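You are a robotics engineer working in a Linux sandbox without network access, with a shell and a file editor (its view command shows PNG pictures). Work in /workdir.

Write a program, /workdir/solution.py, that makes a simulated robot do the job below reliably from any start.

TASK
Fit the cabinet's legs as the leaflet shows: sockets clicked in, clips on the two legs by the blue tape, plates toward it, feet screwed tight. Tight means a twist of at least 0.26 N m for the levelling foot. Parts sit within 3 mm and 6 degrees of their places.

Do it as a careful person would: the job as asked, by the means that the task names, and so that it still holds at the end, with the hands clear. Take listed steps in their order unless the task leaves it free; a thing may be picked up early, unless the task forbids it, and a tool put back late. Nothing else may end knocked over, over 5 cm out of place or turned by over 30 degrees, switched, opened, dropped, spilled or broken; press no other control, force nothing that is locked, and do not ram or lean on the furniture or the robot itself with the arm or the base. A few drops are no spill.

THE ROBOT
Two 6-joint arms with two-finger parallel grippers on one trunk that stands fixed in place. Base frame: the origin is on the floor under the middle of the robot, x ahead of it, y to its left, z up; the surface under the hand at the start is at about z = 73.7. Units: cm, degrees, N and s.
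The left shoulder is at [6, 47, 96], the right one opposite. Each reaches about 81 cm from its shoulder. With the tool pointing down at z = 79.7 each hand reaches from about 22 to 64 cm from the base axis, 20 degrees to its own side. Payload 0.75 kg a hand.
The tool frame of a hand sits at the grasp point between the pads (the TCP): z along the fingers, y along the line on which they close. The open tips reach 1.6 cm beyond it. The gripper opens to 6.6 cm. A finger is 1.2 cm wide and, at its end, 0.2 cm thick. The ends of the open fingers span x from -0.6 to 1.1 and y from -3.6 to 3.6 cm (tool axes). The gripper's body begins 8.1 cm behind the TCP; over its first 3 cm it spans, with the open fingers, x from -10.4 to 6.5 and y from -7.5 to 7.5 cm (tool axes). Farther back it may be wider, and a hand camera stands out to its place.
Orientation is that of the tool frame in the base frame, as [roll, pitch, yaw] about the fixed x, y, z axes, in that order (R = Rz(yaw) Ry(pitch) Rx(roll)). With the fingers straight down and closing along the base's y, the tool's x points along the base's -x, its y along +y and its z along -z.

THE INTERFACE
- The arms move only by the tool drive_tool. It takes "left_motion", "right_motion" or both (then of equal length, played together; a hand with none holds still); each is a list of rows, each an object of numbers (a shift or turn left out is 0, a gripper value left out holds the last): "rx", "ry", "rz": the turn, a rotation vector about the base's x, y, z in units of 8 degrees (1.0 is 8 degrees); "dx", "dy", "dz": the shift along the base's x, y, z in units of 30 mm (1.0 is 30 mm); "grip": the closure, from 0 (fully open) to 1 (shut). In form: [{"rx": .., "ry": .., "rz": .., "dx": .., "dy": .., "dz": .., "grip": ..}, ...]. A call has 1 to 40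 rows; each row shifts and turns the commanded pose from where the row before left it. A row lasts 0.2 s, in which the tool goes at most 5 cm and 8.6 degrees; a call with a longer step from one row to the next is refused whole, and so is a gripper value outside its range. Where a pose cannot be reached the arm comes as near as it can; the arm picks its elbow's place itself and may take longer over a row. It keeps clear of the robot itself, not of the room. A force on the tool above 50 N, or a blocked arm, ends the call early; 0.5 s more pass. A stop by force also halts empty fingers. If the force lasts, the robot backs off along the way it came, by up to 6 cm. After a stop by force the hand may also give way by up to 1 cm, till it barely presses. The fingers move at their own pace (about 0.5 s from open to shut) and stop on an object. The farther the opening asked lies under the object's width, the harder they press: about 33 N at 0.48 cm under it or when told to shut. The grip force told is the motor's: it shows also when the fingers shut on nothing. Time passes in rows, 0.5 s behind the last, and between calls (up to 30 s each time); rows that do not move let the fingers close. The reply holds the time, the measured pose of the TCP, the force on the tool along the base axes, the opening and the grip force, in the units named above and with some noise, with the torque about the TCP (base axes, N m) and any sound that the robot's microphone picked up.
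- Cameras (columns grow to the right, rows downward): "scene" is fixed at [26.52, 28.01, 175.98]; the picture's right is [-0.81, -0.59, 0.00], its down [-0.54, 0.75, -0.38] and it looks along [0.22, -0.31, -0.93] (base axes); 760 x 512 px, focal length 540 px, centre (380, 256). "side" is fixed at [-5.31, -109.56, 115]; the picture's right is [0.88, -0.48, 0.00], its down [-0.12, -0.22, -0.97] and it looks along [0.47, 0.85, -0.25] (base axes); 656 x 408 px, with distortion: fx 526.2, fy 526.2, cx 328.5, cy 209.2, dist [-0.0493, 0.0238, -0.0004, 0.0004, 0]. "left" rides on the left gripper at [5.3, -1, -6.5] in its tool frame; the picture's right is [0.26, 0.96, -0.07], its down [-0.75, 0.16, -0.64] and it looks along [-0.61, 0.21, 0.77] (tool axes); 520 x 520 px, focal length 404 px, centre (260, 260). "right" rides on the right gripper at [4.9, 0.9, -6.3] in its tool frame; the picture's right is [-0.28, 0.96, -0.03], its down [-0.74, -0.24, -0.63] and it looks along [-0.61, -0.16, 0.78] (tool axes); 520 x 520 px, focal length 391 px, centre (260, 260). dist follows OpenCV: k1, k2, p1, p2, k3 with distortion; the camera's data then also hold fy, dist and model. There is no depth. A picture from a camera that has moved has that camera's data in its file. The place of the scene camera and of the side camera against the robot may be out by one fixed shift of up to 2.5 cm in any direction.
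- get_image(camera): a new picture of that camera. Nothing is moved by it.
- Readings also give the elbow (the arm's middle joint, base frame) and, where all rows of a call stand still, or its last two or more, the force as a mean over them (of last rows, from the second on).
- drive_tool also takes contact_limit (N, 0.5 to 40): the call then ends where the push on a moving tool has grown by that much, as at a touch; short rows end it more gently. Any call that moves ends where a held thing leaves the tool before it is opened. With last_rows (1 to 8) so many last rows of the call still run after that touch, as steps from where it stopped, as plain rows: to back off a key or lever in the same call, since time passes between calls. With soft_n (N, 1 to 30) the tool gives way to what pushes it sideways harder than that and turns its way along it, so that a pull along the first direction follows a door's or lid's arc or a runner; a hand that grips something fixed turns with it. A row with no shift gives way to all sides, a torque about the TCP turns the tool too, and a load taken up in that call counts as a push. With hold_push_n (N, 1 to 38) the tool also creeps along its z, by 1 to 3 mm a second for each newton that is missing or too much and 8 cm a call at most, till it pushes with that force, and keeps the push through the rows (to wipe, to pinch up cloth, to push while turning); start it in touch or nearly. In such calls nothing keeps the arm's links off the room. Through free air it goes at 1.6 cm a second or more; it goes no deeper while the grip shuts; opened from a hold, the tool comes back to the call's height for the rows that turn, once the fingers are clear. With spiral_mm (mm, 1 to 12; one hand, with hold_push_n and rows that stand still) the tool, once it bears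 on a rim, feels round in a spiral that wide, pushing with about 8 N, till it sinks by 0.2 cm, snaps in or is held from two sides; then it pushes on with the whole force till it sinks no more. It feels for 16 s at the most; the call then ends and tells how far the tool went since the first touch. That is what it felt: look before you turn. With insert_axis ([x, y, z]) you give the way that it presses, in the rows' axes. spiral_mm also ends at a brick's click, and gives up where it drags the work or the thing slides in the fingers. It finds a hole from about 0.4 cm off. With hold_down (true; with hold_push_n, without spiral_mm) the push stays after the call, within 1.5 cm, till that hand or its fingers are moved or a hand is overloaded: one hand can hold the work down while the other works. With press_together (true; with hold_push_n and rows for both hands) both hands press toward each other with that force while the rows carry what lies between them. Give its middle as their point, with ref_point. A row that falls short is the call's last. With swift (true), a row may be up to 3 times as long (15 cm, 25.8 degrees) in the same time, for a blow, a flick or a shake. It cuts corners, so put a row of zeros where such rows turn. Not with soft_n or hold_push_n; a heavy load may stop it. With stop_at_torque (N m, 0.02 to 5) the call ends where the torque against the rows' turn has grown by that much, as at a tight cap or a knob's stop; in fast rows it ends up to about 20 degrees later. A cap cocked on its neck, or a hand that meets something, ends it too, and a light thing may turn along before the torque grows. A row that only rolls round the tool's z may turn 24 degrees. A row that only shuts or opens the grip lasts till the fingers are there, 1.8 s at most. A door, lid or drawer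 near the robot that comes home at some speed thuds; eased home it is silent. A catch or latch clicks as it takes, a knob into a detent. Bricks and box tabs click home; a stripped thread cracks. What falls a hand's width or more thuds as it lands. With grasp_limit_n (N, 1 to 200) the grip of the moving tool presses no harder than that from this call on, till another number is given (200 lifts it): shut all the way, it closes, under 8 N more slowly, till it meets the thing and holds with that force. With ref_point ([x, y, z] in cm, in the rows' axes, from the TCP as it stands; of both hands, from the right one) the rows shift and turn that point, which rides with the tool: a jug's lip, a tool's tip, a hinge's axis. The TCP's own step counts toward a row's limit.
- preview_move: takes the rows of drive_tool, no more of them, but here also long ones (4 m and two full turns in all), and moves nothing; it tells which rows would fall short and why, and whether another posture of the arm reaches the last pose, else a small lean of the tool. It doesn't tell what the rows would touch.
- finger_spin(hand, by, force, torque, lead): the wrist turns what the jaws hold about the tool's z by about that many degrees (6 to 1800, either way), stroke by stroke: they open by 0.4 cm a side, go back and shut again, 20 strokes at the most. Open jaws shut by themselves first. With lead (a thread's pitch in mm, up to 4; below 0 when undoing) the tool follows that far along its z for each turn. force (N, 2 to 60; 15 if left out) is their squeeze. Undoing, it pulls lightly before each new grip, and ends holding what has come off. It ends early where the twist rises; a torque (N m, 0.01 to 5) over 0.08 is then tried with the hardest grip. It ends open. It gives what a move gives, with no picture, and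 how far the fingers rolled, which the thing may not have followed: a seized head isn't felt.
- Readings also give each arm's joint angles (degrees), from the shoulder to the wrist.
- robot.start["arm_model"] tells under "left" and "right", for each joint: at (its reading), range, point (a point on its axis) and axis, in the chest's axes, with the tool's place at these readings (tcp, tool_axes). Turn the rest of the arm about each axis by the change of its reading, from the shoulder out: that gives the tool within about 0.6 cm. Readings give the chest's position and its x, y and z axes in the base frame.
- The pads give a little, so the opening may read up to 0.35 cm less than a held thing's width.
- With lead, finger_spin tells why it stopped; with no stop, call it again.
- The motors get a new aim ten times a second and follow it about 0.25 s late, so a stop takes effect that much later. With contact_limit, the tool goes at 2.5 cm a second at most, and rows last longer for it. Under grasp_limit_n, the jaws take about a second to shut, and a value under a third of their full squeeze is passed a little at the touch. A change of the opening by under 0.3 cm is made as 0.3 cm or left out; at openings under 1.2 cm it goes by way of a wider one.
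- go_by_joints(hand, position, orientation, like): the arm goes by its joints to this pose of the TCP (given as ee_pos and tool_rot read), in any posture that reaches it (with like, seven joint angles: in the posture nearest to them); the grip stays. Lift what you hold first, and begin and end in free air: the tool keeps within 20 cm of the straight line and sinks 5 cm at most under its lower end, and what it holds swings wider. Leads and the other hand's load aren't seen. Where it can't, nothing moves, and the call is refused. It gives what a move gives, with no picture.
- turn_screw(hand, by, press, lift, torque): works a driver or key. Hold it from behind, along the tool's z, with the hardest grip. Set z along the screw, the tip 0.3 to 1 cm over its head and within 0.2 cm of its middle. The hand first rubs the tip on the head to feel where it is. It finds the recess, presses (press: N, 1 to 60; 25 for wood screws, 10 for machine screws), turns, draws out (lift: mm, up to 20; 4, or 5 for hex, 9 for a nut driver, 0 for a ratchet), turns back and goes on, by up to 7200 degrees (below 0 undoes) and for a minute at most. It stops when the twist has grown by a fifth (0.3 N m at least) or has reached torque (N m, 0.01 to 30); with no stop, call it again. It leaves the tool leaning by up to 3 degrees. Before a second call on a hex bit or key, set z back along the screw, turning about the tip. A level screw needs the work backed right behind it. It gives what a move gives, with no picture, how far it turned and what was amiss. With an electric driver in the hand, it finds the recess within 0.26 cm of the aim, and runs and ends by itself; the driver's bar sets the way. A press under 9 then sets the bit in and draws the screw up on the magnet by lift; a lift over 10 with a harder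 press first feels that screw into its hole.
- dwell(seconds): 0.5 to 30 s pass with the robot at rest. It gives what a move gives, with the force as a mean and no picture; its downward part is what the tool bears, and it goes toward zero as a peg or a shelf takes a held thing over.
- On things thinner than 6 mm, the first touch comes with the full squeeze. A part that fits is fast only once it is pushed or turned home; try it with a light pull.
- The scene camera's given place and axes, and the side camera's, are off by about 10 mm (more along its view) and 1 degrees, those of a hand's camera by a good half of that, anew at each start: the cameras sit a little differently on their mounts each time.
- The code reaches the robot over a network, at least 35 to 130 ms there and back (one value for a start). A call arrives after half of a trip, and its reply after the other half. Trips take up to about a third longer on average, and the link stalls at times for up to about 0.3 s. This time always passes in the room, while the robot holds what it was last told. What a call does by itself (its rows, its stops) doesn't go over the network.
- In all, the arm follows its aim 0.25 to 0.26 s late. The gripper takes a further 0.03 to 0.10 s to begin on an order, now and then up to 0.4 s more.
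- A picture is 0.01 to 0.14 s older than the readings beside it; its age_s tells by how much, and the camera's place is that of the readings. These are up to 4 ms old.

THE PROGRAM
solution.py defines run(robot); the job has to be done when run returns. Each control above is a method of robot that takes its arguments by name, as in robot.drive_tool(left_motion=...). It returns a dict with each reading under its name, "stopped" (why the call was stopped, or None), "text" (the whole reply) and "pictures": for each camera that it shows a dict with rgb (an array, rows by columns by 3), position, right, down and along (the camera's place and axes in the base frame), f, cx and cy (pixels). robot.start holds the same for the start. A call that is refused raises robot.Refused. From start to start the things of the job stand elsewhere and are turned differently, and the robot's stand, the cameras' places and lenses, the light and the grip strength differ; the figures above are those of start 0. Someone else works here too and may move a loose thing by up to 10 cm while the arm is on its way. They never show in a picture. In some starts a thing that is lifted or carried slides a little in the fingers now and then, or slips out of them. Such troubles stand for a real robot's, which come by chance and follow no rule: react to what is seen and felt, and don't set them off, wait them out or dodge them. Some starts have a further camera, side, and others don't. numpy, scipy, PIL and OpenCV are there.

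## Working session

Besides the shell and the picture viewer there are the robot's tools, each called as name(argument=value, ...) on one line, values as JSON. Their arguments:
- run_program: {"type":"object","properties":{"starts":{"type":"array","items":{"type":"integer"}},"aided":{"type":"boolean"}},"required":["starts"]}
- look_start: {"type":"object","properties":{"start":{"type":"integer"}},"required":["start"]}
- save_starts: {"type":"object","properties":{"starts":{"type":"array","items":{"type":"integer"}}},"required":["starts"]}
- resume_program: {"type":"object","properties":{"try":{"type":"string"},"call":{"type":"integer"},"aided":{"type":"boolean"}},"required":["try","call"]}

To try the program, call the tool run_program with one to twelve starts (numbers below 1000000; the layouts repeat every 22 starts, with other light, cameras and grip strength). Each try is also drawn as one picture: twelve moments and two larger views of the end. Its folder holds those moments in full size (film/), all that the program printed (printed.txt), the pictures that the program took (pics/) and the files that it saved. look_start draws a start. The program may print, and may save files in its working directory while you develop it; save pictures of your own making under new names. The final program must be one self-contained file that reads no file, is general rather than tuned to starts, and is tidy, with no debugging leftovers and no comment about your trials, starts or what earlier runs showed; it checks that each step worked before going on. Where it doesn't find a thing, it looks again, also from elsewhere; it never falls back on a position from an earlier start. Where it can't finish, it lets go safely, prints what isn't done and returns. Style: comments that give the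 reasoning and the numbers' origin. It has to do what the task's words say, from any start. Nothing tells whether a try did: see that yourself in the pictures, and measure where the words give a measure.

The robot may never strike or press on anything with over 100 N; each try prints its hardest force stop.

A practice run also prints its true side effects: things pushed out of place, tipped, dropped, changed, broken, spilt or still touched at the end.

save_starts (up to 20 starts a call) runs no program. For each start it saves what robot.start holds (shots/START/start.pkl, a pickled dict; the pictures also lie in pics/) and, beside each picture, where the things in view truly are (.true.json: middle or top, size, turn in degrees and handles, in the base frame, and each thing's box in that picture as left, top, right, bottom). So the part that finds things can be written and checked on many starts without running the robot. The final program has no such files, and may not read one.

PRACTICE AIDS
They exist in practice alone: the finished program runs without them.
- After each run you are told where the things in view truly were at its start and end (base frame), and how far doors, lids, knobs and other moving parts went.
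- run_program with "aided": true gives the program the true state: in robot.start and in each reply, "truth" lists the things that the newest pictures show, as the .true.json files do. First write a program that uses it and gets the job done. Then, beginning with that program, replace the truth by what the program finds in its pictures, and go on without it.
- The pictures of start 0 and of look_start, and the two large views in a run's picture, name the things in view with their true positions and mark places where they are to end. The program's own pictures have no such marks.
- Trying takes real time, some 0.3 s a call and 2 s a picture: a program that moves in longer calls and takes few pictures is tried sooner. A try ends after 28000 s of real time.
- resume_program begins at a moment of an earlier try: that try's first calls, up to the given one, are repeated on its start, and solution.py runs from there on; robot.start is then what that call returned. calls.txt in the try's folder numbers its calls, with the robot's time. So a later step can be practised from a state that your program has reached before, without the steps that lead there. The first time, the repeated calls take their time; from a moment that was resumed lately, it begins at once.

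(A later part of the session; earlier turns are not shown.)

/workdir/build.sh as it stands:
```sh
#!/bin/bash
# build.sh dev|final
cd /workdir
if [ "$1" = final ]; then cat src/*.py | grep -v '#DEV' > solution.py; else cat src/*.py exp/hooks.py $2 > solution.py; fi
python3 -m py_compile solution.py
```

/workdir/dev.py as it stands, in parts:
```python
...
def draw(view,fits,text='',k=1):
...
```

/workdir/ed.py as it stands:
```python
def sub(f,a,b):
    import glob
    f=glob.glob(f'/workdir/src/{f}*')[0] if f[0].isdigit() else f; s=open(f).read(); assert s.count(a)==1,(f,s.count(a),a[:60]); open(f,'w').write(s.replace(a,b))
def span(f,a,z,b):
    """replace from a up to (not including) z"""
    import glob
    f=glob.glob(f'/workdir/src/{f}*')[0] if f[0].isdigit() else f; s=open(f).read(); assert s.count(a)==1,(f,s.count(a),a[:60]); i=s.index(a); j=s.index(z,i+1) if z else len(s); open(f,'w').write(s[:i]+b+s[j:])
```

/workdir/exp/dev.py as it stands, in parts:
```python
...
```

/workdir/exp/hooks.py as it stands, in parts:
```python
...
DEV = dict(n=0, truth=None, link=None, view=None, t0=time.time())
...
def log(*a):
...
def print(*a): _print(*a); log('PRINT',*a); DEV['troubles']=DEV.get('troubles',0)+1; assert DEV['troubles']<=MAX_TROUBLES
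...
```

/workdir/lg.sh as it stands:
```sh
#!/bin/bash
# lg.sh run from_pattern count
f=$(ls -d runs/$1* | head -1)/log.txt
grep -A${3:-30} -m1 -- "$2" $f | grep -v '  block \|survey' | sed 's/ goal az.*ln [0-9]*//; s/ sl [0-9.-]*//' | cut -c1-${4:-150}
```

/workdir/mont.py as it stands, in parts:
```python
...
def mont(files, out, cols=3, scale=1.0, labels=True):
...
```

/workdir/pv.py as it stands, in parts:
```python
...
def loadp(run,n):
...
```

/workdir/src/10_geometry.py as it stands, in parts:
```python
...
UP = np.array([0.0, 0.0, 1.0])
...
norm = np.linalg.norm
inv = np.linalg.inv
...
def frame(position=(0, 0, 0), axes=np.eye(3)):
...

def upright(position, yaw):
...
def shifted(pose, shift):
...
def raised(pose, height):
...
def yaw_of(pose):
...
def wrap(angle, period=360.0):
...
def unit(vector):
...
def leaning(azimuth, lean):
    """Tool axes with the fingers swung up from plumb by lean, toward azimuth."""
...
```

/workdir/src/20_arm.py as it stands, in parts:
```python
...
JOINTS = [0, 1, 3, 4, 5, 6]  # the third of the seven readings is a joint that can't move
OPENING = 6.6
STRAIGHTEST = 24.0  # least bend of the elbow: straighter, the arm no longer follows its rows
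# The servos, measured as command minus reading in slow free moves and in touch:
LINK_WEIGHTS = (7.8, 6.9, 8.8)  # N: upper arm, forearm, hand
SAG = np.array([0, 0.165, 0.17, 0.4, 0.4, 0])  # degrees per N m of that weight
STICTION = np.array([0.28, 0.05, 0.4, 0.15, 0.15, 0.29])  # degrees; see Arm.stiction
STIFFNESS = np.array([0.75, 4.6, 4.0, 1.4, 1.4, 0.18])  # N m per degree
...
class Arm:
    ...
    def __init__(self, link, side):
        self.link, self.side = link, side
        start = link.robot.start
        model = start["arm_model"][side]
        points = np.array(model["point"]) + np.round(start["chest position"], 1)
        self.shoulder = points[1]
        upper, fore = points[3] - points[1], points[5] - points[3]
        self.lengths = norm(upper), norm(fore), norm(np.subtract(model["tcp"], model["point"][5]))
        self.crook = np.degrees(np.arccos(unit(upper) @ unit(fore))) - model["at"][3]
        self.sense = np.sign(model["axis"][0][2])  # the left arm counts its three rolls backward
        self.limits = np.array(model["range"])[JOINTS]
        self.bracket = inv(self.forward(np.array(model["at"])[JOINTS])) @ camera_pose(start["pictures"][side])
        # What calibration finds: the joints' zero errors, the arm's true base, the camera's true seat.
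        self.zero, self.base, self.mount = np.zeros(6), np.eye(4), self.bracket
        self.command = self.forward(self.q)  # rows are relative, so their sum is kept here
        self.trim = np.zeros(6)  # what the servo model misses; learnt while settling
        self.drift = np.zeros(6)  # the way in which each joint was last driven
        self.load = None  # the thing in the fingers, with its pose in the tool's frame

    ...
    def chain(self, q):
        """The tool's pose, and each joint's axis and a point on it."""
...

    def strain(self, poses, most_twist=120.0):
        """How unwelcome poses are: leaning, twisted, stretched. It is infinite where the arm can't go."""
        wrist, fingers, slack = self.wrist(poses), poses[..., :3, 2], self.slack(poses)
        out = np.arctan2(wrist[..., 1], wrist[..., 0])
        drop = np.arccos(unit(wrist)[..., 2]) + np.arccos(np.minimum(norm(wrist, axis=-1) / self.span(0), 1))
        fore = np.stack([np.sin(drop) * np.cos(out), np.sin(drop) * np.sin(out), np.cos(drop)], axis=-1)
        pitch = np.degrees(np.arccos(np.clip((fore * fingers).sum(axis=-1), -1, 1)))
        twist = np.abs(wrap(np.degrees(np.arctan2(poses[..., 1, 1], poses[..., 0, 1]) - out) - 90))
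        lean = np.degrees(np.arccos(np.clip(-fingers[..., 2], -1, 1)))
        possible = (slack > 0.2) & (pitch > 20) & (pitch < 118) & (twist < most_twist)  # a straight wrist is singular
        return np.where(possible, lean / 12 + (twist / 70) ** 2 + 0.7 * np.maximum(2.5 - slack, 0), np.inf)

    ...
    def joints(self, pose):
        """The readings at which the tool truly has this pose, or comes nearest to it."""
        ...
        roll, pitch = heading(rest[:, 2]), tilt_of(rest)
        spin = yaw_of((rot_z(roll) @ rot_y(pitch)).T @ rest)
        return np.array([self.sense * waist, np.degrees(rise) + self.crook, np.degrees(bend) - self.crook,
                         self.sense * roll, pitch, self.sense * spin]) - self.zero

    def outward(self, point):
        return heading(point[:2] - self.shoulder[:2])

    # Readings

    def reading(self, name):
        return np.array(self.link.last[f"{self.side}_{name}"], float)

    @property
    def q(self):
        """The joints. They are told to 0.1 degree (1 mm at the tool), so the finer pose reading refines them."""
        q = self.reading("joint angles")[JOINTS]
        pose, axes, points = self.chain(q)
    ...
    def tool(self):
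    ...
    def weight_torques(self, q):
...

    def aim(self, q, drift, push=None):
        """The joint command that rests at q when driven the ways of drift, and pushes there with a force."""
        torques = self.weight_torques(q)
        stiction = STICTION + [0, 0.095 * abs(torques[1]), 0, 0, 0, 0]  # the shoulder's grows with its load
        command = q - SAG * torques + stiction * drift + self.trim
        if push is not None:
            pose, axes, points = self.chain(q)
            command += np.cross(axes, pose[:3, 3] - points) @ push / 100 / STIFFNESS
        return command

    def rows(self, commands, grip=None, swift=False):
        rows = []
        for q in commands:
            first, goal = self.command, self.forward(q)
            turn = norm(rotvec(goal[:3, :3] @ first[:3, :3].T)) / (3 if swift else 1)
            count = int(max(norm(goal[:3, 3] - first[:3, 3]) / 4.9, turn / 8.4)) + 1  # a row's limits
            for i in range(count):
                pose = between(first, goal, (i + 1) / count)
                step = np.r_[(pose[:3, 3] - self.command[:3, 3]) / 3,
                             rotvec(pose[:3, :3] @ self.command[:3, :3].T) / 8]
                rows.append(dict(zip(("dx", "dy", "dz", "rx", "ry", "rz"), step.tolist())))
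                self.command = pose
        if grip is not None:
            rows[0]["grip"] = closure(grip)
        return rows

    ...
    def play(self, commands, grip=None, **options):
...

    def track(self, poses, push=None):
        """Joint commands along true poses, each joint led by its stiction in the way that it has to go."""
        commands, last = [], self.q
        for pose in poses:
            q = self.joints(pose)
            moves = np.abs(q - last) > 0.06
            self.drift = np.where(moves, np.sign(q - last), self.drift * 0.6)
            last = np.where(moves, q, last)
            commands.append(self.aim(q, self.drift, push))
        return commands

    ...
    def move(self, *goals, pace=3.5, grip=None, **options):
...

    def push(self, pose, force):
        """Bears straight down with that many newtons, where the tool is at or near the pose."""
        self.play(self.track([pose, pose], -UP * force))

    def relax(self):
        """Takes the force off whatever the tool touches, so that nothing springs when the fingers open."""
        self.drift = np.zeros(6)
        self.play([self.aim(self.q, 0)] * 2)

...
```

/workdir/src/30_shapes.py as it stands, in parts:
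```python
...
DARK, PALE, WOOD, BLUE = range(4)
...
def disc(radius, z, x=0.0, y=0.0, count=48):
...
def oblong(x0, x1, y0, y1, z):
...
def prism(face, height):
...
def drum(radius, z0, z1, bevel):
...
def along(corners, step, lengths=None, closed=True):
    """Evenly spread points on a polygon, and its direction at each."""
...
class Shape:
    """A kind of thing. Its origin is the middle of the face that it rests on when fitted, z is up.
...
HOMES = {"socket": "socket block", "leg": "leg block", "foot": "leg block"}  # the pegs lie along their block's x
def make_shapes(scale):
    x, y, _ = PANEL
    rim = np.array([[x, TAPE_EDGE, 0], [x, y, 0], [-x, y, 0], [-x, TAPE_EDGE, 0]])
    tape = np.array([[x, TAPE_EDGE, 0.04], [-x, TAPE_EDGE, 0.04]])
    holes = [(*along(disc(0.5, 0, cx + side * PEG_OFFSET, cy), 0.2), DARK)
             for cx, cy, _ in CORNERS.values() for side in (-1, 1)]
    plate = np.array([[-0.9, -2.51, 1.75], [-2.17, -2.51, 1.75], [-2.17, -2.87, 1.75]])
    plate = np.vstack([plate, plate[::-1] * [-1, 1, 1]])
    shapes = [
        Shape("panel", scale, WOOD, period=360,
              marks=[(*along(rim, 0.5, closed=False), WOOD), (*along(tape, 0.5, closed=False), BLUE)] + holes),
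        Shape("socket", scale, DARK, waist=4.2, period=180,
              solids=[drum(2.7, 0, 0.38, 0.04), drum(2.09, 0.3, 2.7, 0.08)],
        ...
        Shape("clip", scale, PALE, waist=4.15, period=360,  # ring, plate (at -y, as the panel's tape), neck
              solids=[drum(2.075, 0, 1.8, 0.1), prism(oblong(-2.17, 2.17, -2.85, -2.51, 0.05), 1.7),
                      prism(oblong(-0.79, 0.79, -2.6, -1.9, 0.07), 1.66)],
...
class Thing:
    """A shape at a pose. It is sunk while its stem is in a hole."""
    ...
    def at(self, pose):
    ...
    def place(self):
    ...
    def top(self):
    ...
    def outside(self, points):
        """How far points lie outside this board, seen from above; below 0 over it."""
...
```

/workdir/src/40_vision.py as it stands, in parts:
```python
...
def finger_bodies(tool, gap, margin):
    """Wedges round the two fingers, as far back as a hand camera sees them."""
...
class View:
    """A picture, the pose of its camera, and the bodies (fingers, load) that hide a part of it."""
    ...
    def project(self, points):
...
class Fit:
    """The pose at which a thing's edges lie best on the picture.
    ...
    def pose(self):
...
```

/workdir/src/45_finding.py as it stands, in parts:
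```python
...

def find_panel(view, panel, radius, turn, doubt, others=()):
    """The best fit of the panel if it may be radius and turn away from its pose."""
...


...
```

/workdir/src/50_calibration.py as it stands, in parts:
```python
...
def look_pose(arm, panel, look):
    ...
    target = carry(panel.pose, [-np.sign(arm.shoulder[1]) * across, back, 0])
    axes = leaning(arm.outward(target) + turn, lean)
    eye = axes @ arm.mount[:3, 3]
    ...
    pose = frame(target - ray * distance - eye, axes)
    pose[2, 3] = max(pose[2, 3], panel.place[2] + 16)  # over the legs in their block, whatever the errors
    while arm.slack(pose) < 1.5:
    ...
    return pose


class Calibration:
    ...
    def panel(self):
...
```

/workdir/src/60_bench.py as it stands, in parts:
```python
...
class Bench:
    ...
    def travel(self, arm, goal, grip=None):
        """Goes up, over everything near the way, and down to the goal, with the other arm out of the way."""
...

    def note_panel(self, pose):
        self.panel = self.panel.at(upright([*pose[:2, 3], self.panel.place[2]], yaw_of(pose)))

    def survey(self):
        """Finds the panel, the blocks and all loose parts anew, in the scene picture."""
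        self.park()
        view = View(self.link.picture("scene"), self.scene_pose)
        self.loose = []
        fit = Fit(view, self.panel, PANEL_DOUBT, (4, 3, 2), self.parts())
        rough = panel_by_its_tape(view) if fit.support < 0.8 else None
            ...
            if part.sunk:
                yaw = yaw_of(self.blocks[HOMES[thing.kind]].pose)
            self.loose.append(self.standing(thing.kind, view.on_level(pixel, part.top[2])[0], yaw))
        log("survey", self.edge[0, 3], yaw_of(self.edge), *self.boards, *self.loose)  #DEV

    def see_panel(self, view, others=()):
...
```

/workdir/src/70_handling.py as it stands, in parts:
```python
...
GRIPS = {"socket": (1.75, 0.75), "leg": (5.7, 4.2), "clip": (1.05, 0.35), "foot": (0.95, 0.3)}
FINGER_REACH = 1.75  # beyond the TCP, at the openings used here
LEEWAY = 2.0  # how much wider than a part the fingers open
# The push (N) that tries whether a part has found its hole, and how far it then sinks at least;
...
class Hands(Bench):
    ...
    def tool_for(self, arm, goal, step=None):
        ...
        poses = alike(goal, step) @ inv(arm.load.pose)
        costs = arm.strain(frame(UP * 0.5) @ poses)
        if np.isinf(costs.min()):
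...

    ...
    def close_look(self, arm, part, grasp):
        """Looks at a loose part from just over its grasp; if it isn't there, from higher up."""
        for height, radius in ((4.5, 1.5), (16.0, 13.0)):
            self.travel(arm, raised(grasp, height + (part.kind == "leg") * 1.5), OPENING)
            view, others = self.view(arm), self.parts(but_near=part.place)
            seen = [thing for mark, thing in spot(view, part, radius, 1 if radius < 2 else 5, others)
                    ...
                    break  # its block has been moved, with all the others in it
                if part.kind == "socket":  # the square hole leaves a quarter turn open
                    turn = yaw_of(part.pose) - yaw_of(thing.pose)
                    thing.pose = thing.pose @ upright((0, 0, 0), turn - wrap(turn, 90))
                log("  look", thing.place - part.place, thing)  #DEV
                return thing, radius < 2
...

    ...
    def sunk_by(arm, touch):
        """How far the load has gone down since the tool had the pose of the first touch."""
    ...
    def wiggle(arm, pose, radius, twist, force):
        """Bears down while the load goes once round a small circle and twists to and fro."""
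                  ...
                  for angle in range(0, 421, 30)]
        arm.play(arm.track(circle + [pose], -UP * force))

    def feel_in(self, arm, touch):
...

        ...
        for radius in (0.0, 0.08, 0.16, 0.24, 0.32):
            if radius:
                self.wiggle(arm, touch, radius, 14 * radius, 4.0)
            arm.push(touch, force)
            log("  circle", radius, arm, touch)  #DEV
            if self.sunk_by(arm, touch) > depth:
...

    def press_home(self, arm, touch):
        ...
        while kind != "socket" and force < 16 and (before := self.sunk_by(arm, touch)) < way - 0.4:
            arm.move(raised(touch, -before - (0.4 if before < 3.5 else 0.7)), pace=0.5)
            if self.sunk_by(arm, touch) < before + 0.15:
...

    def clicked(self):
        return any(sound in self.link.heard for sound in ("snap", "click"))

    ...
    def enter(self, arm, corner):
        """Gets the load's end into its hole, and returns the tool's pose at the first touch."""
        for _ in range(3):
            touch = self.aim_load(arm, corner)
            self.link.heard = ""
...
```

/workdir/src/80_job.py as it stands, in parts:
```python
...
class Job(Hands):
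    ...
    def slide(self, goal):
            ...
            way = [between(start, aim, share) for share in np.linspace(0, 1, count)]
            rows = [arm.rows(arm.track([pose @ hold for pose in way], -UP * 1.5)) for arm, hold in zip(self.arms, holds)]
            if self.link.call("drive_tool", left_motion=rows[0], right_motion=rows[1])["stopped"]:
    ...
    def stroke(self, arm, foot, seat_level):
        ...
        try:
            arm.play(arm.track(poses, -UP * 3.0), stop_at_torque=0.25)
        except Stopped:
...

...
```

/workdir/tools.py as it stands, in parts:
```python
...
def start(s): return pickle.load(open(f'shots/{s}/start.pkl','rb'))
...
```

```bash
cd /workdir; ./lg.sh 015_start8 "front right socket 0" 42 135; echo; ./lg.sh 015_start15 "front right socket 0" 28 135
```

```text
 144 #25 c85 == front right socket 0
 146 #26 c87   look [-0.06 0.01 0.13] socket[65.50 34.87 76.21] y94 t0.5 (err[0.30 -0.03 0.04] y0 T0)
 146 #26 c87   grasp l[65.16 34.64 83.01] az -10 ln 12 Fz 1 Tz -0.06 gap 6.60 off[-0.15 -0.26 4.24]
 161 #27 c99   load sup 0.90/137 [-0.03 0.02 -0.05 0.10 0.17 -0.17] socket[52.88 9.95 80.17] y78 t0.5 (err[0.28 -0.05 0.00] y-1 T1)
 161 #27 c99   panel sup 1.00/38 [0.00 0.00 0.07 0.02 -0.05 0.21]
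 161 #27 c99   fused [0.00 0.00 0.00 0.00 0.00 0.00] panel[60.52 5.44 76.16] y-86 t0.1 (err[0.22 -0.16 -0.02] y-0 T0)
 169 #27 c105   down l[50.65 4.84 79.91] az -25 ln 12 Fz 2 Tz -0.10 gap 3.90 off[0.06 -0.01 0.03]
 181 #28 c111   look [-0.13 -0.17 0.00] socket[50.67 4.61 77.26] y78 t0.5 (err[0.07 -0.19 -0.10] y-1 T0)
 181 #28 c111   grasp r[50.51 4.61 84.45] az 40 ln 32 Fz 2 Tz 0.07 gap 6.60 off[0.25 0.33 4.64]
 194 #29 c122   load sup 0.95/146 [-0.07 -0.08 -0.10 -0.03 0.36 0.19] socket[44.65 -10.38 86.23] y94 t0.2 (err[0.25 -0.08 -0.04] y-0 T0
 194 #29 c122   panel sup 1.00/61 [-0.04 0.07 0.08 0.01 0.03 -0.13]
 194 #29 c122   fused [0.00 0.00 0.00 0.00 -0.00 0.00] panel[60.59 5.49 76.17] y-86 t0.0 (err[0.29 -0.11 -0.01] y-0 T0)
 203 #29 c130   touch r[52.37 -8.67 80.01] az 55 ln 32 Fz 1 Tz -0.03 gap 3.96 off[0.06 0.01 0.15]
 204 #29 c131   circle 0.00 r[52.27 -8.80 79.20] az 55 ln 31 Fz 8 Tz -0.16 gap 3.96 off[-0.05 -0.12 -0.66]
 205 #29 c132   press 6 r[52.26 -8.81 79.19] az 55 ln 31 Fz 0 Tz -0.22 gap 3.96 off[-0.06 -0.13 0.51] 
 206 #29 c133   press 12 r[52.25 -8.83 79.17] az 55 ln 32 Fz 7 Tz -0.13 gap 3.96 off[-0.06 -0.15 0.49] 
 207 #29 c134   press 18 r[52.23 -8.83 79.15] az 55 ln 31 Fz 10 Tz 0.02 gap 3.96 off[-0.08 -0.15 0.47] 
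 208 #29 c135   press 24 r[52.23 -8.85 79.09] az 55 ln 32 Fz 16 Tz -0.24 gap 3.96 off[-0.09 -0.16 0.41] 
 210 #29 c136   press 30 r[52.22 -8.84 79.06] az 55 ln 31 Fz 19 Tz -0.02 gap 3.96 off[-0.10 -0.15 0.38] 
 211 #29 c137   press 36 r[52.22 -8.84 79.04] az 55 ln 31 Fz 23 Tz -0.03 gap 3.96 off[-0.09 -0.16 0.35] 
 212 #29 c138   press 42 r[52.22 -8.85 78.99] az 55 ln 31 Fz 28 Tz 0.01 gap 3.96 off[-0.10 -0.17 0.31] 
 212 #29 c138 PRINT front right socket: the socket doesn't go home
 212 #29 c138 == front right socket 1
 217 #30 c143   load sup 0.97/143 [-0.00 -0.00 0.00 -0.14 -1.20 -0.01] socket[51.94 -9.71 80.37] y79 t1.5 (err[0.22 -0.22 -0.09] y0 T1)
 217 #30 c143   panel sup 0.64/42 [0.00 -0.38 -0.10 -0.03 0.05 -1.74]
 217 #30 c143 PRINT front right socket: the panel isn't where it was
 217 #30 c143 == front right socket 2
 222 #31 c148   load sup 0.97/145 [0.00 0.00 0.00 -0.02 0.01 -0.03] socket[51.80 -10.00 80.27] y79 t0.2 (err[0.20 -0.20 -0.09] y-0 T0)
 222 #31 c148   panel sup 1.00/49 [0.75 -0.68 0.00 -0.10 -0.03 -2.02]
 222 #31 c148   fused [0.00 0.00 -0.00 0.00 0.00 0.00] panel[59.96 4.70 76.09] y-88 t0.1 (err[0.26 -0.20 -0.09] y-0 T0)
 230 #31 c154   down r[50.69 -0.30 79.74] az 40 ln 30 Fz 5 Tz 0.11 gap 3.96 off[-0.02 0.02 -0.06]
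 246 #33 c161   look [-0.08 -0.08 -0.00] socket[51.14 -0.04 77.26] y-11 t0.5 (err[0.13 -0.24 -0.11] y-90 T0)
 246 #33 c161   grasp r[51.25 -0.36 84.27] az 60 ln 24 Fz 4 Tz -0.01 gap 6.57 off[0.31 0.02 4.43]
 261 #34 c172   load sup 1.00/141 [0.01 -0.08 -0.01 0.18 0.13 0.03] socket[49.45 -5.09 82.98] y-88 t0.5 (err[-0.04 -0.19 -0.09] y89 T1)
 261 #34 c172   panel sup 1.00/31 [0.02 -0.26 -0.03 0.05 0.00 -0.14]
 261 #34 c172   fused [0.00 0.00 -0.00 0.00 0.00 0.00] panel[59.68 4.77 76.05] y-88 t0.1 (err[-0.02 -0.13 -0.13] y-0 T0)
 271 #34 c182   touch r[51.00 -8.47 80.12] az -17 ln 24 Fz 1 Tz 0.00 gap 3.93 off[-0.01 0.12 0.22]
 272 #34 c183   circle 0.00 r[50.90 -8.56 79.87] az -17 ln 24 Fz 14 Tz 0.09 gap 3.93 off[-0.11 0.02 -0.03]
 276 #34 c185   circle 0.08 r[50.81 -8.62 79.88] az -16 ln 24 Fz 19 Tz 0.03 gap 3.93 off[-0.20 -0.04 -0.02]
 281 #34 c187   circle 0.16 r[50.90 -8.69 79.89] az -17 ln 24 Fz 16 Tz -0.04 gap 3.93 off[-0.11 -0.11 -0.01]

 126 #25 c75 == front right socket 0
 128 #26 c77   look [-0.14 0.03 0.05] socket[70.89 32.05 75.28] y93 t0.2 (err[0.19 -0.05 -0.11] y1 T0)
 128 #26 c77   grasp l[70.51 32.22 82.17] az -10 ln 28 Fz 2 Tz -0.04 gap 6.57 off[0.08 0.09 4.35]
 141 #27 c87   load sup 0.90/138 [0.05 0.00 0.03 0.03 0.32 -0.25] socket[42.61 11.85 79.41] y56 t0.4 (err[0.11 -0.06 0.03] y-0 T0)
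 141 #27 c87   panel sup 0.93/83 [0.00 -0.02 0.05 0.06 -0.05 -0.10]
 141 #27 c87   fused [0.00 0.00 0.00 0.00 0.00 0.00] panel[51.44 7.45 75.30] y-109 t0.1 (err[0.14 -0.05 -0.06] y-1 T0)
 141 #27 c87 PRINT front right socket: the socket can't be brought there as it is held
 141 #27 c87 == front right socket 1
 146 #28 c92   load sup 0.93/139 [0.00 0.00 0.00 0.04 -0.11 0.10] socket[50.42 19.24 79.13] y72 t0.3 (err[0.22 0.04 -0.05] y-0 T0)
 146 #28 c92   panel sup 1.00/23 [-0.03 0.13 0.03 0.00 -0.01 0.11]
 146 #28 c92   fused [0.04 -0.15 0.05 0.00 0.02 -0.12] panel[51.42 7.45 75.33] y-109 t0.0 (err[0.12 -0.05 -0.03] y-1 T0)
 153 #28 c98   down l[49.91 13.09 78.80] az -31 ln 28 Fz 5 Tz -0.03 gap 3.78 off[0.07 -0.02 0.04]
 169 #30 c105   look [-0.04 -0.02 0.10] socket[70.54 40.56 75.31] y92 t0.1 (err[0.24 -0.04 -0.08] y0 T0)
 169 #30 c105   grasp l[69.98 40.68 82.04] az -10 ln 23 Fz 1 Tz 0.02 gap 6.57 off[-0.16 0.05 4.17]
 180 #31 c112   load sup 0.88/139 [0.09 -0.00 0.01 -0.15 -0.02 -0.34] socket[42.71 11.88 79.57] y56 t0.4 (err[0.11 -0.02 -0.02] y-0 T1)
 180 #31 c112   panel sup 0.90/72 [-0.10 -0.03 0.05 -0.03 -0.05 0.00]
 180 #31 c112   fused [0.00 0.00 -0.00 0.00 0.00 0.00] panel[51.45 7.57 75.30] y-109 t0.1 (err[0.15 0.07 -0.06] y-1 T0)
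 186 #31 c116   down l[40.84 6.03 78.93] az -46 ln 25 Fz 2 Tz 0.02 gap 3.78 off[0.19 -0.23 0.11]
 198 #32 c122   look [0.02 -0.06 -0.10] socket[41.15 5.67 76.29] y56 t0.5 (err[0.05 -0.13 -0.20] y-0 T0)
 198 #32 c122   grasp r[40.99 5.40 83.56] az 50 ln 16 Fz 0 Tz -0.09 gap 6.60 off[0.01 -0.07 4.71]
 207 #33 c129   load sup 0.99/138 [-0.03 -0.01 -0.00 0.38 0.30 0.18] socket[44.42 -4.27 79.30] y71 t0.6 (err[0.03 -0.07 -0.09] y-1 T1)
 207 #33 c129   panel sup 1.00/98 [0.09 0.02 -0.05 0.08 -0.02 -0.07]
 207 #33 c129   fused [-0.00 -0.00 0.00 -0.02 0.01 0.02] panel[51.43 7.48 75.20] y-109 t0.1 (err[0.13 -0.02 -0.16] y-1 T0)
 211 #33 c132   touch r[39.13 -2.19 78.93] az 66 ln 16 Fz 1 Tz 0.09 gap 3.81 off[0.01 0.00 -0.08]
 212 #33 c133   circle 0.00 r[39.13 -2.25 78.84] az 66 ln 16 Fz 5 Tz -0.03 gap 3.81 off[0.01 -0.06 -0.17]
 217 #33 c135   circle 0.08 r[39.11 -2.27 78.77] az 65 ln 16 Fz 6 Tz 0.04 gap 3.81 off[-0.01 -0.08 -0.24]
```

```bash
cd /workdir && ./lg.sh 015_start20 "back right leg 0" 3 135; ./lg.sh 015_start15 "back left socket 0" 8 135; grep survey runs/015_start15/log.txt | tail -1 | grep -o 'socket\[[^)]*)'; grep -m3 -A3 'touch r' runs/015_start15/log.txt | cut -c1-130 | head -3
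```

```text
 396 #42 c259 == back right leg 0
 401 #44 c263 PRINT back right leg: the leg isn't where it was
 401 #44 c263 == back right leg 1
 538 #49 c344 == back left socket 0
 545 #51 c349 PRINT back left socket: the socket isn't where it was
 545 #51 c349 real 656.78 cpu 46.18
socket[62.43 31.74 75.18] y92 t0.0 (err[0.23 0.04 -0.20] y0 T0)
socket[50.11 12.61 76.39] y-18 t0.0 (err[0.21 0.01 -0.10] y90 T0)
 211 #33 c132   touch r[39.13 -2.19 78.93] az 66 ln 16 sl 9.0 Fz 1 Tz 0.09 gap 3.81 off[0.01 0.00 -0.08] goal az 66 ln 16
 212 #33 c133   circle 0.00 r[39.13 -2.25 78.84] az 66 ln 16 sl 9.1 Fz 5 Tz -0.03 gap 3.81 off[0.01 -0.06 -0.17] goal az 66 ln 16
 217 #33 c135   circle 0.08 r[39.11 -2.27 78.77] az 65 ln 16 sl 9.1 Fz 6 Tz 0.04 gap 3.81 off[-0.01 -0.08 -0.24] goal az 66 ln 16
```

```bash
cd /workdir && python3 pv.py 015_start20 43,44,015_start15:50,015_start15:51 4 .7; ./lg.sh 015_start15 " 211 #33" 14 135 | cut -c14-
```

```text
   touch r[39.13 -2.19 78.93] az 66 ln 16 Fz 1 Tz 0.09 gap 3.81 off[0.01 0.00 -0.08]
   circle 0.00 r[39.13 -2.25 78.84] az 66 ln 16 Fz 5 Tz -0.03 gap 3.81 off[0.01 -0.06 -0.17]
   circle 0.08 r[39.11 -2.27 78.77] az 65 ln 16 Fz 6 Tz 0.04 gap 3.81 off[-0.01 -0.08 -0.24]
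   circle 0.16 r[39.11 -2.29 78.80] az 65 ln 16 Fz 5 Tz 0.05 gap 3.81 off[-0.01 -0.10 -0.21]
   circle 0.24 r[39.08 -2.31 78.71] az 65 ln 16 Fz 8 Tz -0.01 gap 3.81 off[-0.04 -0.12 -0.31]
   circle 0.32 r[39.12 -2.40 78.75] az 65 ln 16 Fz 7 Tz -0.09 gap 3.81 off[0.00 -0.21 -0.26]
   load sup 1.00/137 [-0.00 0.00 0.00 -0.15 -0.02 0.60] socket[44.41 -4.35 79.31] y72 t0.4 (err[0.01 -0.05 -0.08] y-0 T0)
   panel sup 0.99/99 [0.10 -0.03 -0.05 0.07 -0.01 0.31]
   fused [0.00 0.00 0.00 0.00 0.00 0.00] panel[51.37 7.40 75.20] y-108 t0.1 (err[0.07 -0.11 -0.15] y-0 T0)
   touch r[39.18 -2.42 78.93] az 65 ln 16 Fz 3 Tz 0.03 gap 3.81 off[0.07 -0.08 -0.08]
   circle 0.00 r[39.11 -2.41 78.90] az 65 ln 16 Fz 12 Tz -0.14 gap 3.81 off[0.00 -0.07 -0.11]
   circle 0.08 r[39.12 -2.43 78.76] az 65 ln 16 Fz 6 Tz -0.14 gap 3.81 off[0.01 -0.09 -0.25]
   circle 0.16 r[39.07 -2.49 78.74] az 65 ln 16 Fz 6 Tz -0.02 gap 3.81 off[-0.04 -0.15 -0.27]
   circle 0.24 r[39.06 -2.51 78.69] az 65 ln 16 Fz 7 Tz -0.02 gap 3.81 off[-0.05 -0.18 -0.33]
   circle 0.32 r[39.10 -2.60 78.71] az 65 ln 16 Fz 5 Tz -0.16 gap 3.81 off[-0.01 -0.26 -0.30]
```

View /workdir/v/a.png

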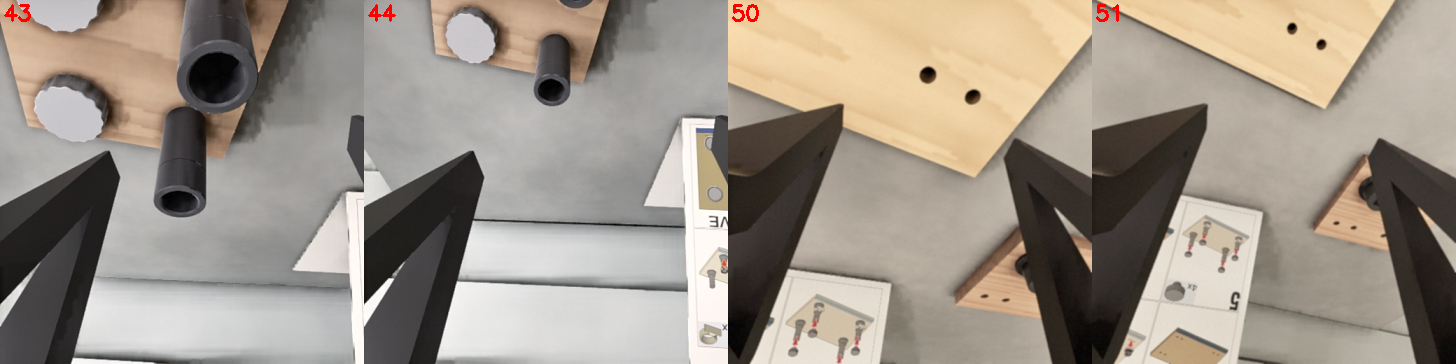

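```bash
cd /workdir && cat > t7.py <<'EOF'
from dev import *
from pv import loadp
def mkview(d,margin=.06): return View(d,d['pose'],finger_bodies(d['tool'],d['gap'],margin))
def clipshape(p,sc):
    ro,ri,h,px,y0,y1,nx,pz0,pz1=p
    plate=np.array([[-0.9,-y0,pz1],[-px,-y0,pz1],[-px,-y1-.02,pz1]]); plate=np.vstack([plate,plate[::-1]*[-1,1,1]])
    return Shape("clip",sc,PALE,waist=4.15,period=360,solids=[drum(ro,0,h,.1),prism(oblong(-px,px,-y1,-y0,pz0),pz1-pz0),prism(oblong(-nx,nx,-2.6,-1.9,.07),h-.14)],
      marks=[(*along(disc(ri,h-.04)[::-1],.25),PALE),(*along(np.roll(disc(ro-.025,h-.06),8,axis=0)[:41],.3,closed=False),PALE),(*along(plate,.45,closed=False),PALE)])
if __name__=='__main__':
  P0=np.array([2.075,1.78,1.8,2.17,2.51,2.85,.79,.05,1.75]); ims=[]
  for run,n in (('015_start0',62),('015_start0',63),('015_start11',60),('015_start11',61),('015_start3',58),('015_start3',59),('014_start3',76)):
    d=loadp(run,n); sc=d['scale']; v=mkview(d); pan=d['things'][0][1]
    for k in (1,1.02):
        S=clipshape(P0*[k,k,1,k,k,k,k,1,1],sc)
        if d['load']: pose=d['tool']@d['load'][1]
        else: pose=min([p for kk,p,_ in d['things'] if kk=='clip'],key=lambda p:norm(p[:3,3]-d['tool'][:3,3]))
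        f=Fit(v,Thing(S,pose),(1,1,1,2,2,5),(12,8,5,3,3))
        t=min([t for t in d['truth'] if 'clip' in t['name']],key=lambda t:norm(t['centre']-pose[:3,3]))
        print(run,n,k,'sc %.3f'%sc,np.array(t['size'])/sc,'z over table %.2f'%(f.pose[2,3]-pan[2,3]+1.8*sc),'vs truth %.2f'%(f.pose[2,3]+.9*sc-t['centre'][2]),'sup %.2f close %.2f'%(f.support,f.closeness))
        if k==1 and run=='015_start3':
            c=v.project(f.thing.place+UP).astype(int); r=150 if d['load'] else 110; im=draw(v,[f],'',3 if r<150 else 2); kk=im.shape[0]//520; ims.append(im[max(c[1]-r-20,0)*kk:(c[1]+r)*kk,(c[0]-r)*kk:(c[0]+r+30)*kk])
  mont(ims,'v/a.png',2,1)
EOF
python3 t7.py
```

```text
015_start0 62 1 sc 0.931 [4.4  4.94 1.83] z over table 0.18 vs truth 0.24 sup 0.92 close 0.76
015_start0 62 1.02 sc 0.931 [4.4  4.94 1.83] z over table -0.03 vs truth 0.02 sup 0.90 close 0.75
015_start0 63 1 sc 0.931 [4.4  4.94 1.83] z over table 17.25 vs truth 0.20 sup 0.80 close 0.59
015_start0 63 1.02 sc 0.931 [4.4  4.94 1.83] z over table 17.10 vs truth 0.05 sup 0.76 close 0.56
015_start11 60 1 sc 1.068 [4.4  4.96 1.78] z over table 0.20 vs truth -0.08 sup 0.89 close 0.75
015_start11 60 1.02 sc 1.068 [4.4  4.96 1.78] z over table -0.01 vs truth -0.29 sup 0.89 close 0.74
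015_start11 61 1 sc 1.068 [4.4  4.96 1.78] z over table 21.84 vs truth -0.14 sup 0.80 close 0.62
015_start11 61 1.02 sc 1.068 [4.4  4.96 1.78] z over table 21.74 vs truth -0.24 sup 0.74 close 0.60
015_start3 58 1 sc 0.927 [4.42 4.96 1.83] z over table 0.19 vs truth 0.32 sup 0.86 close 0.69
015_start3 58 1.02 sc 0.927 [4.42 4.96 1.83] z over table -0.00 vs truth 0.12 sup 0.86 close 0.69
015_start3 59 1 sc 0.927 [4.42 4.96 1.83] z over table 16.99 vs truth 0.32 sup 0.80 close 0.63
015_start3 59 1.02 sc 0.927 [4.42 4.96 1.83] z over table 16.89 vs truth 0.21 sup 0.76 close 0.65
014_start3 76 1 sc 0.928 [4.42 4.96 1.83] z over table 16.90 vs truth 0.14 sup 0.84 close 0.67
014_start3 76 1.02 sc 0.928 [4.42 4.96 1.83] z over table 16.79 vs truth 0.03 sup 0.84 close 0.67
```

View /workdir/v/a.png

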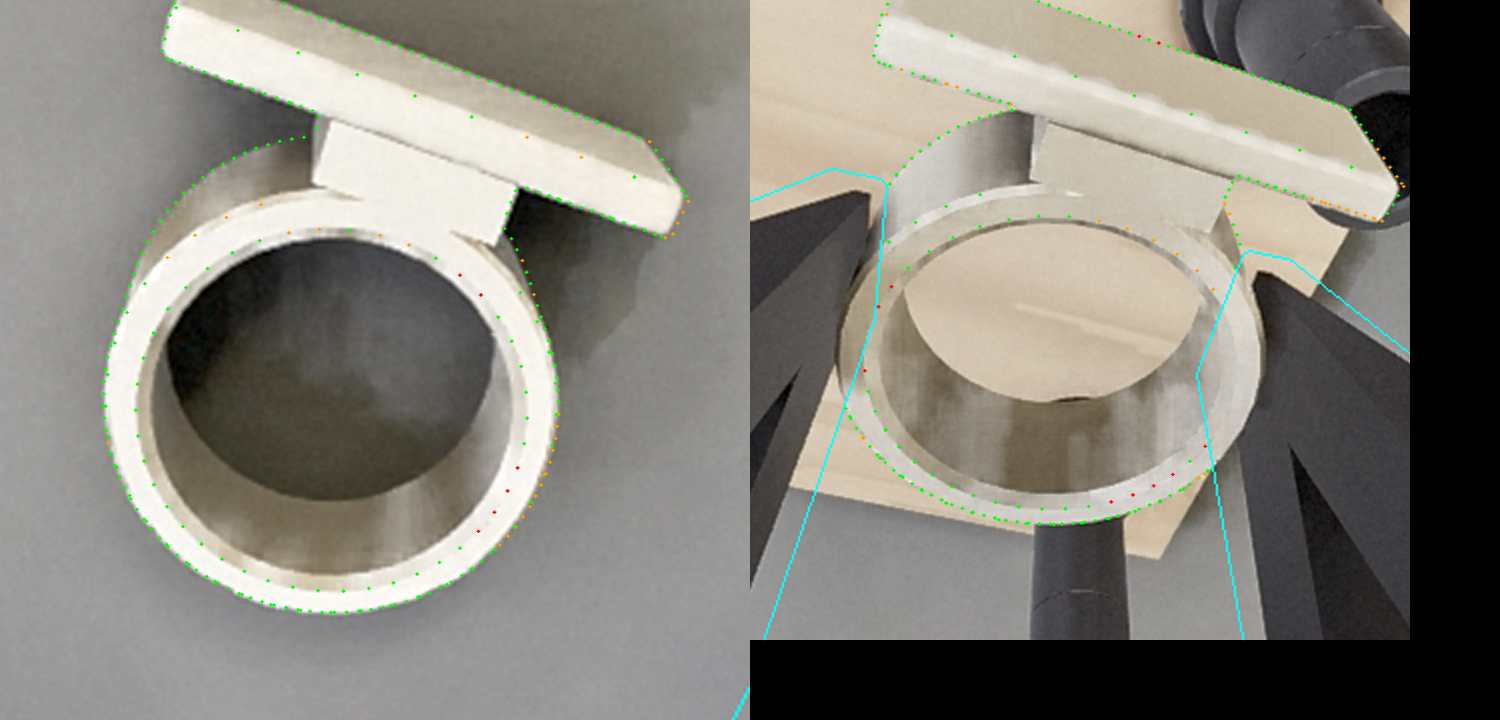

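```bash
cd /workdir && cat > t8.py <<'EOF'
from t7 import *
P=np.array([2.075,1.78,1.8,2.17,2.51,2.85,.79,.05,1.75]); D=[]
for run,n in (('015_start0',62),('015_start0',63),('015_start11',60),('015_start11',61),('015_start3',58),('015_start3',59),('014_start3',76)):
    d=loadp(run,n); sc=d['scale']; v=mkview(d)
    if d['load']: pose=d['tool']@d['load'][1]
    else: pose=min([p for kk,p,_ in d['things'] if kk=='clip'],key=lambda p:norm(p[:3,3]-d['tool'][:3,3]))
    f=Fit(v,Thing(clipshape(P,sc),pose),(1,1,1,2,2,5),(12,8,5,3,3)); ray=f.thing.place-v.pose[:3,3]
    D.append((v,sc,shifted(f.pose,ray*-.18/ray[2])))
P=P*[1.02,1.02,1,1.02,1.02,1.02,1.02,1,1]
def sco(P): return np.mean([Fit(v,Thing(clipshape(P,sc),pose),(1,1,.005,.3,.3,5),(5,3,3)).closeness for v,sc,pose in D])
b=sco(P); print(b)
for st in (.04,.02,.02,.01):
    for i in range(9):
        for s in (1,-1):
            Q=P.copy(); Q[i]+=s*st; c=sco(Q)
            if c>b: b,P=c,Q; break
    print(b,P.round(3).tolist())
EOF
python3 t8.py
```

```text
0.5845524692789971
0.6469554688301391 [2.117, 1.816, 1.84, 2.173, 2.52, 2.907, 0.806, 0.01, 1.71]
0.6949514239140281 [2.097, 1.816, 1.86, 2.193, 2.54, 2.907, 0.826, 0.01, 1.71]
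0.6949514239140281 [2.097, 1.816, 1.86, 2.193, 2.54, 2.907, 0.826, 0.01, 1.71]
0.705700591379845 [2.097, 1.816, 1.86, 2.193, 2.53, 2.897, 0.816, 0.01, 1.72]
```

```bash
cd /workdir && python3 - <<'EOF'
from ed import *
sub('30','[[-0.9, -2.51, 1.75], [-2.17, -2.51, 1.75], [-2.17, -2.87, 1.75]]','[[-0.9, -2.53, 1.72], [-2.19, -2.53, 1.72], [-2.19, -2.92, 1.72]]')
span('30','              solids=[drum(2.075','                     (*along(plate','''              solids=[drum(2.1, 0, 1.85, 0.1), prism(oblong(-2.19, 2.19, -2.9, -2.53, 0.02), 1.7),
                      prism(oblong(-0.81, 0.81, -2.6, -1.9, 0.07), 1.71)],
              marks=[(*along(disc(1.81, 1.81)[::-1], 0.25), PALE),
                     (*along(np.roll(disc(2.075, 1.79), 8, axis=0)[:41], 0.3, closed=False), PALE),
''')
span('20','    def strain(','        wrist, fingers, slack','''    def strain(self, poses, most_twist=120.0, spare=1.0):
        """How unwelcome poses are: leaning, twisted, stretched. It is infinite where the arm can't go.

        Plans keep some spare, so that they stay possible when a closer look shifts them."""
''')
span('20','        possible = (slack > 0.2)','        return np.where(possible','''        bent = (pitch > 17 + 5 * spare) & (pitch < 120 - 3 * spare)  # a straight wrist is singular
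        possible = (slack > 0.1 + 0.5 * spare) & bent & (twist < most_twist)
''')
span('20','    def push(','    def relax(','''    def push(self, pose, force):
        """Bears straight down with that many newtons, where the tool is at or near the pose."""
        q = self.joints(pose)
        self.drift = np.clip(self.lead(q, -UP * force) / 0.3, -1, 1)
        self.play([self.aim(q, self.drift) + self.lead(q, -UP * force)] * 2)

''')
span('20','    def aim(','    def rows(','''    def aim(self, q, drift):
        """The joint command that comes to rest at q when driven the ways of drift."""
        torques = self.weight_torques(q)
        stiction = STICTION + [0, 0.095 * abs(torques[1]), 0, 0, 0, 0]  # the shoulder's grows with its load
        return q - SAG * torques + stiction * drift + self.trim

    def lead(self, q, force):
        """How far the command has to lie beyond the joints for the tool to exert this force."""
        pose, axes, points = self.chain(q)
        return np.cross(axes, pose[:3, 3] - points) @ force / 100 / STIFFNESS

''')
span('20','    def track(','        commands, last','''    def track(self, poses, push=0.0):
        """Joint commands along true poses, pushing down. Each joint is led by its stiction the way it has to go."""
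''')
sub('20','self.aim(q, self.drift, push))','self.aim(q, self.drift) + self.lead(q, -UP * push))')
sub('20','''    # Readings
''','''    def looking(self, axes, target, distance):
        """The tool pose that shows the target amid the part of the picture that the fingers leave free."""
        eye = self.mount[:3, 3]
        ray = unit(unit(UP * FINGER_REACH - eye) * 0.62 + self.mount[:3, :3] @ self.upper_ray * 0.38)
        return frame(target - axes @ (eye + ray * distance), axes)

    # Readings
''')
sub('20','''        # What calibration finds''','''        self.upper_ray = unit(np.array([0, -start["pictures"][side]["cy"], start["pictures"][side]["f"]]))
        # What calibration finds''')
sub('70','FINGER_REACH = 1.75  # beyond the TCP, at the openings used here\n','')
sub('20','OPENING = 6.6\n','OPENING = 6.6\nFINGER_REACH = 1.75  # beyond the TCP, at the openings used here\n')
span('50','    axes = leaning(arm.outward(target)','    pose[2, 3] = max','''    pose = arm.looking(leaning(arm.outward(target) + turn, lean), target, distance)
''')
sub('70','arm.strain(frame(UP * 0.5) @ poses)','arm.strain(frame(UP * 0.5) @ poses, 140, spare=0)')
span('70','        for height, radius in ((4.5','            view, others =','''        for distance, radius in ((12.5, 1.5), (30.0, 13.0)):
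            pose = arm.looking(grasp[:3, :3], (part.place + part.top) / 2, distance + part.shape.height / 2)
            self.travel(arm, raised(pose, max(part.top[2] + 3.5 - pose[2, 3], 0)), OPENING)
''')
sub('70','arm.track(circle + [pose], -UP * force)','arm.track(circle + [pose], force)')
span('70','''            if radius:
''','''            log("  circle"''','''            if radius:
                self.wiggle(arm, raised(touch, -self.sunk_by(arm, touch)), radius, 14 * radius, 3.5)
            arm.push(raised(touch, -self.sunk_by(arm, touch)), force)
''')
span('70','            arm.move(raised(touch, -before - (0.4','    def clicked(','''            arm.move(raised(touch, -before - (0.5 if before < 3.5 else 0.8)), pace=0.5)
            if self.sunk_by(arm, touch) < before + 0.12:
                force += 1.5
                self.wiggle(arm, raised(touch, -before - 0.1), 0.1, 6.0 if kind == "clip" else 2.0, force)
            log("  down", force, arm, touch)  #DEV
        # The socket's snap takes up to 32 N, and the joints' friction reads as some newtons more.
        for force in range(18, 70, 5) if kind == "socket" else (4, 9):
            if self.clicked() or arm.reading("force")[2] > 39:
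                break
            arm.push(frame(arm.tool[:3, 3] - UP * 0.05, touch[:3, :3]), force)
            log("  press", force, arm, raised(touch, -way), self.link.heard)  #DEV
        return self.clicked() or self.sunk_by(arm, touch) > way - (0.12 if kind == "socket" else 0.3)

''')
span('70','''        for _ in range(3):
            touch = self.aim_load''','''            touch = self.aim_load''','''        for count in range(3):
            if count == 2 and arm.load.kind == "socket":  # its pegs are hidden, and may lie the other way
                arm.load.pose = arm.load.pose @ upright((0, 0, 0), 90)
''')
sub('70','''                    turn = yaw_of(part.pose) - yaw_of(thing.pose)
                    thing.pose = thing.pose @ upright((0, 0, 0), turn - wrap(turn, 90))
''','''                    thing.pose = thing.pose @ upright((0, 0, 0), quarter_turns(thing, part))
''')
sub('70','''                if part.kind == "socket":  # the square hole leaves a quarter turn open''','''                if part.kind == "socket":''')
sub('45','def find_panel(','''def quarter_turns(seen, known):
    """A socket's square hole leaves a quarter turn open; this is the turn that brings it nearest to the known."""
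    turn = yaw_of(known.pose) - yaw_of(seen.pose)
    return turn - wrap(turn, 90)


def find_panel(''')
sub('60','''        self.loose = []
        fit = Fit''','''        known, self.loose = [part for part in self.loose if part.kind == "socket"], []
        fit = Fit''')
sub('60','''                yaw = yaw_of(self.blocks[HOMES[thing.kind]].pose)
''','''                yaw = yaw_of(self.blocks[HOMES[thing.kind]].pose)
            elif part.kind == "socket" and known:
                yaw += quarter_turns(part, min(known, key=lambda other: norm(other.place - part.place)))
''')
sub('60','''    def note_panel(self, pose):
        self.panel = self.panel.at(upright([*pose[:2, 3], self.panel.place[2]], yaw_of(pose)))
''','''    def note_panel(self, pose):
        pose = upright([*pose[:2, 3], self.panel.place[2]], yaw_of(pose))
        for part in self.loose:
            if self.panel.outside(part.place) < 0:
                part.pose = pose @ inv(self.panel.pose) @ part.pose
        self.panel = self.panel.at(pose)
''')
sub('80','-UP * 1.5))','1.5))')
sub('80','arm.track(poses, -UP * 3.0)','arm.track(poses, 3.0)')
EOF
./build.sh dev
```

```text
(no output)
```

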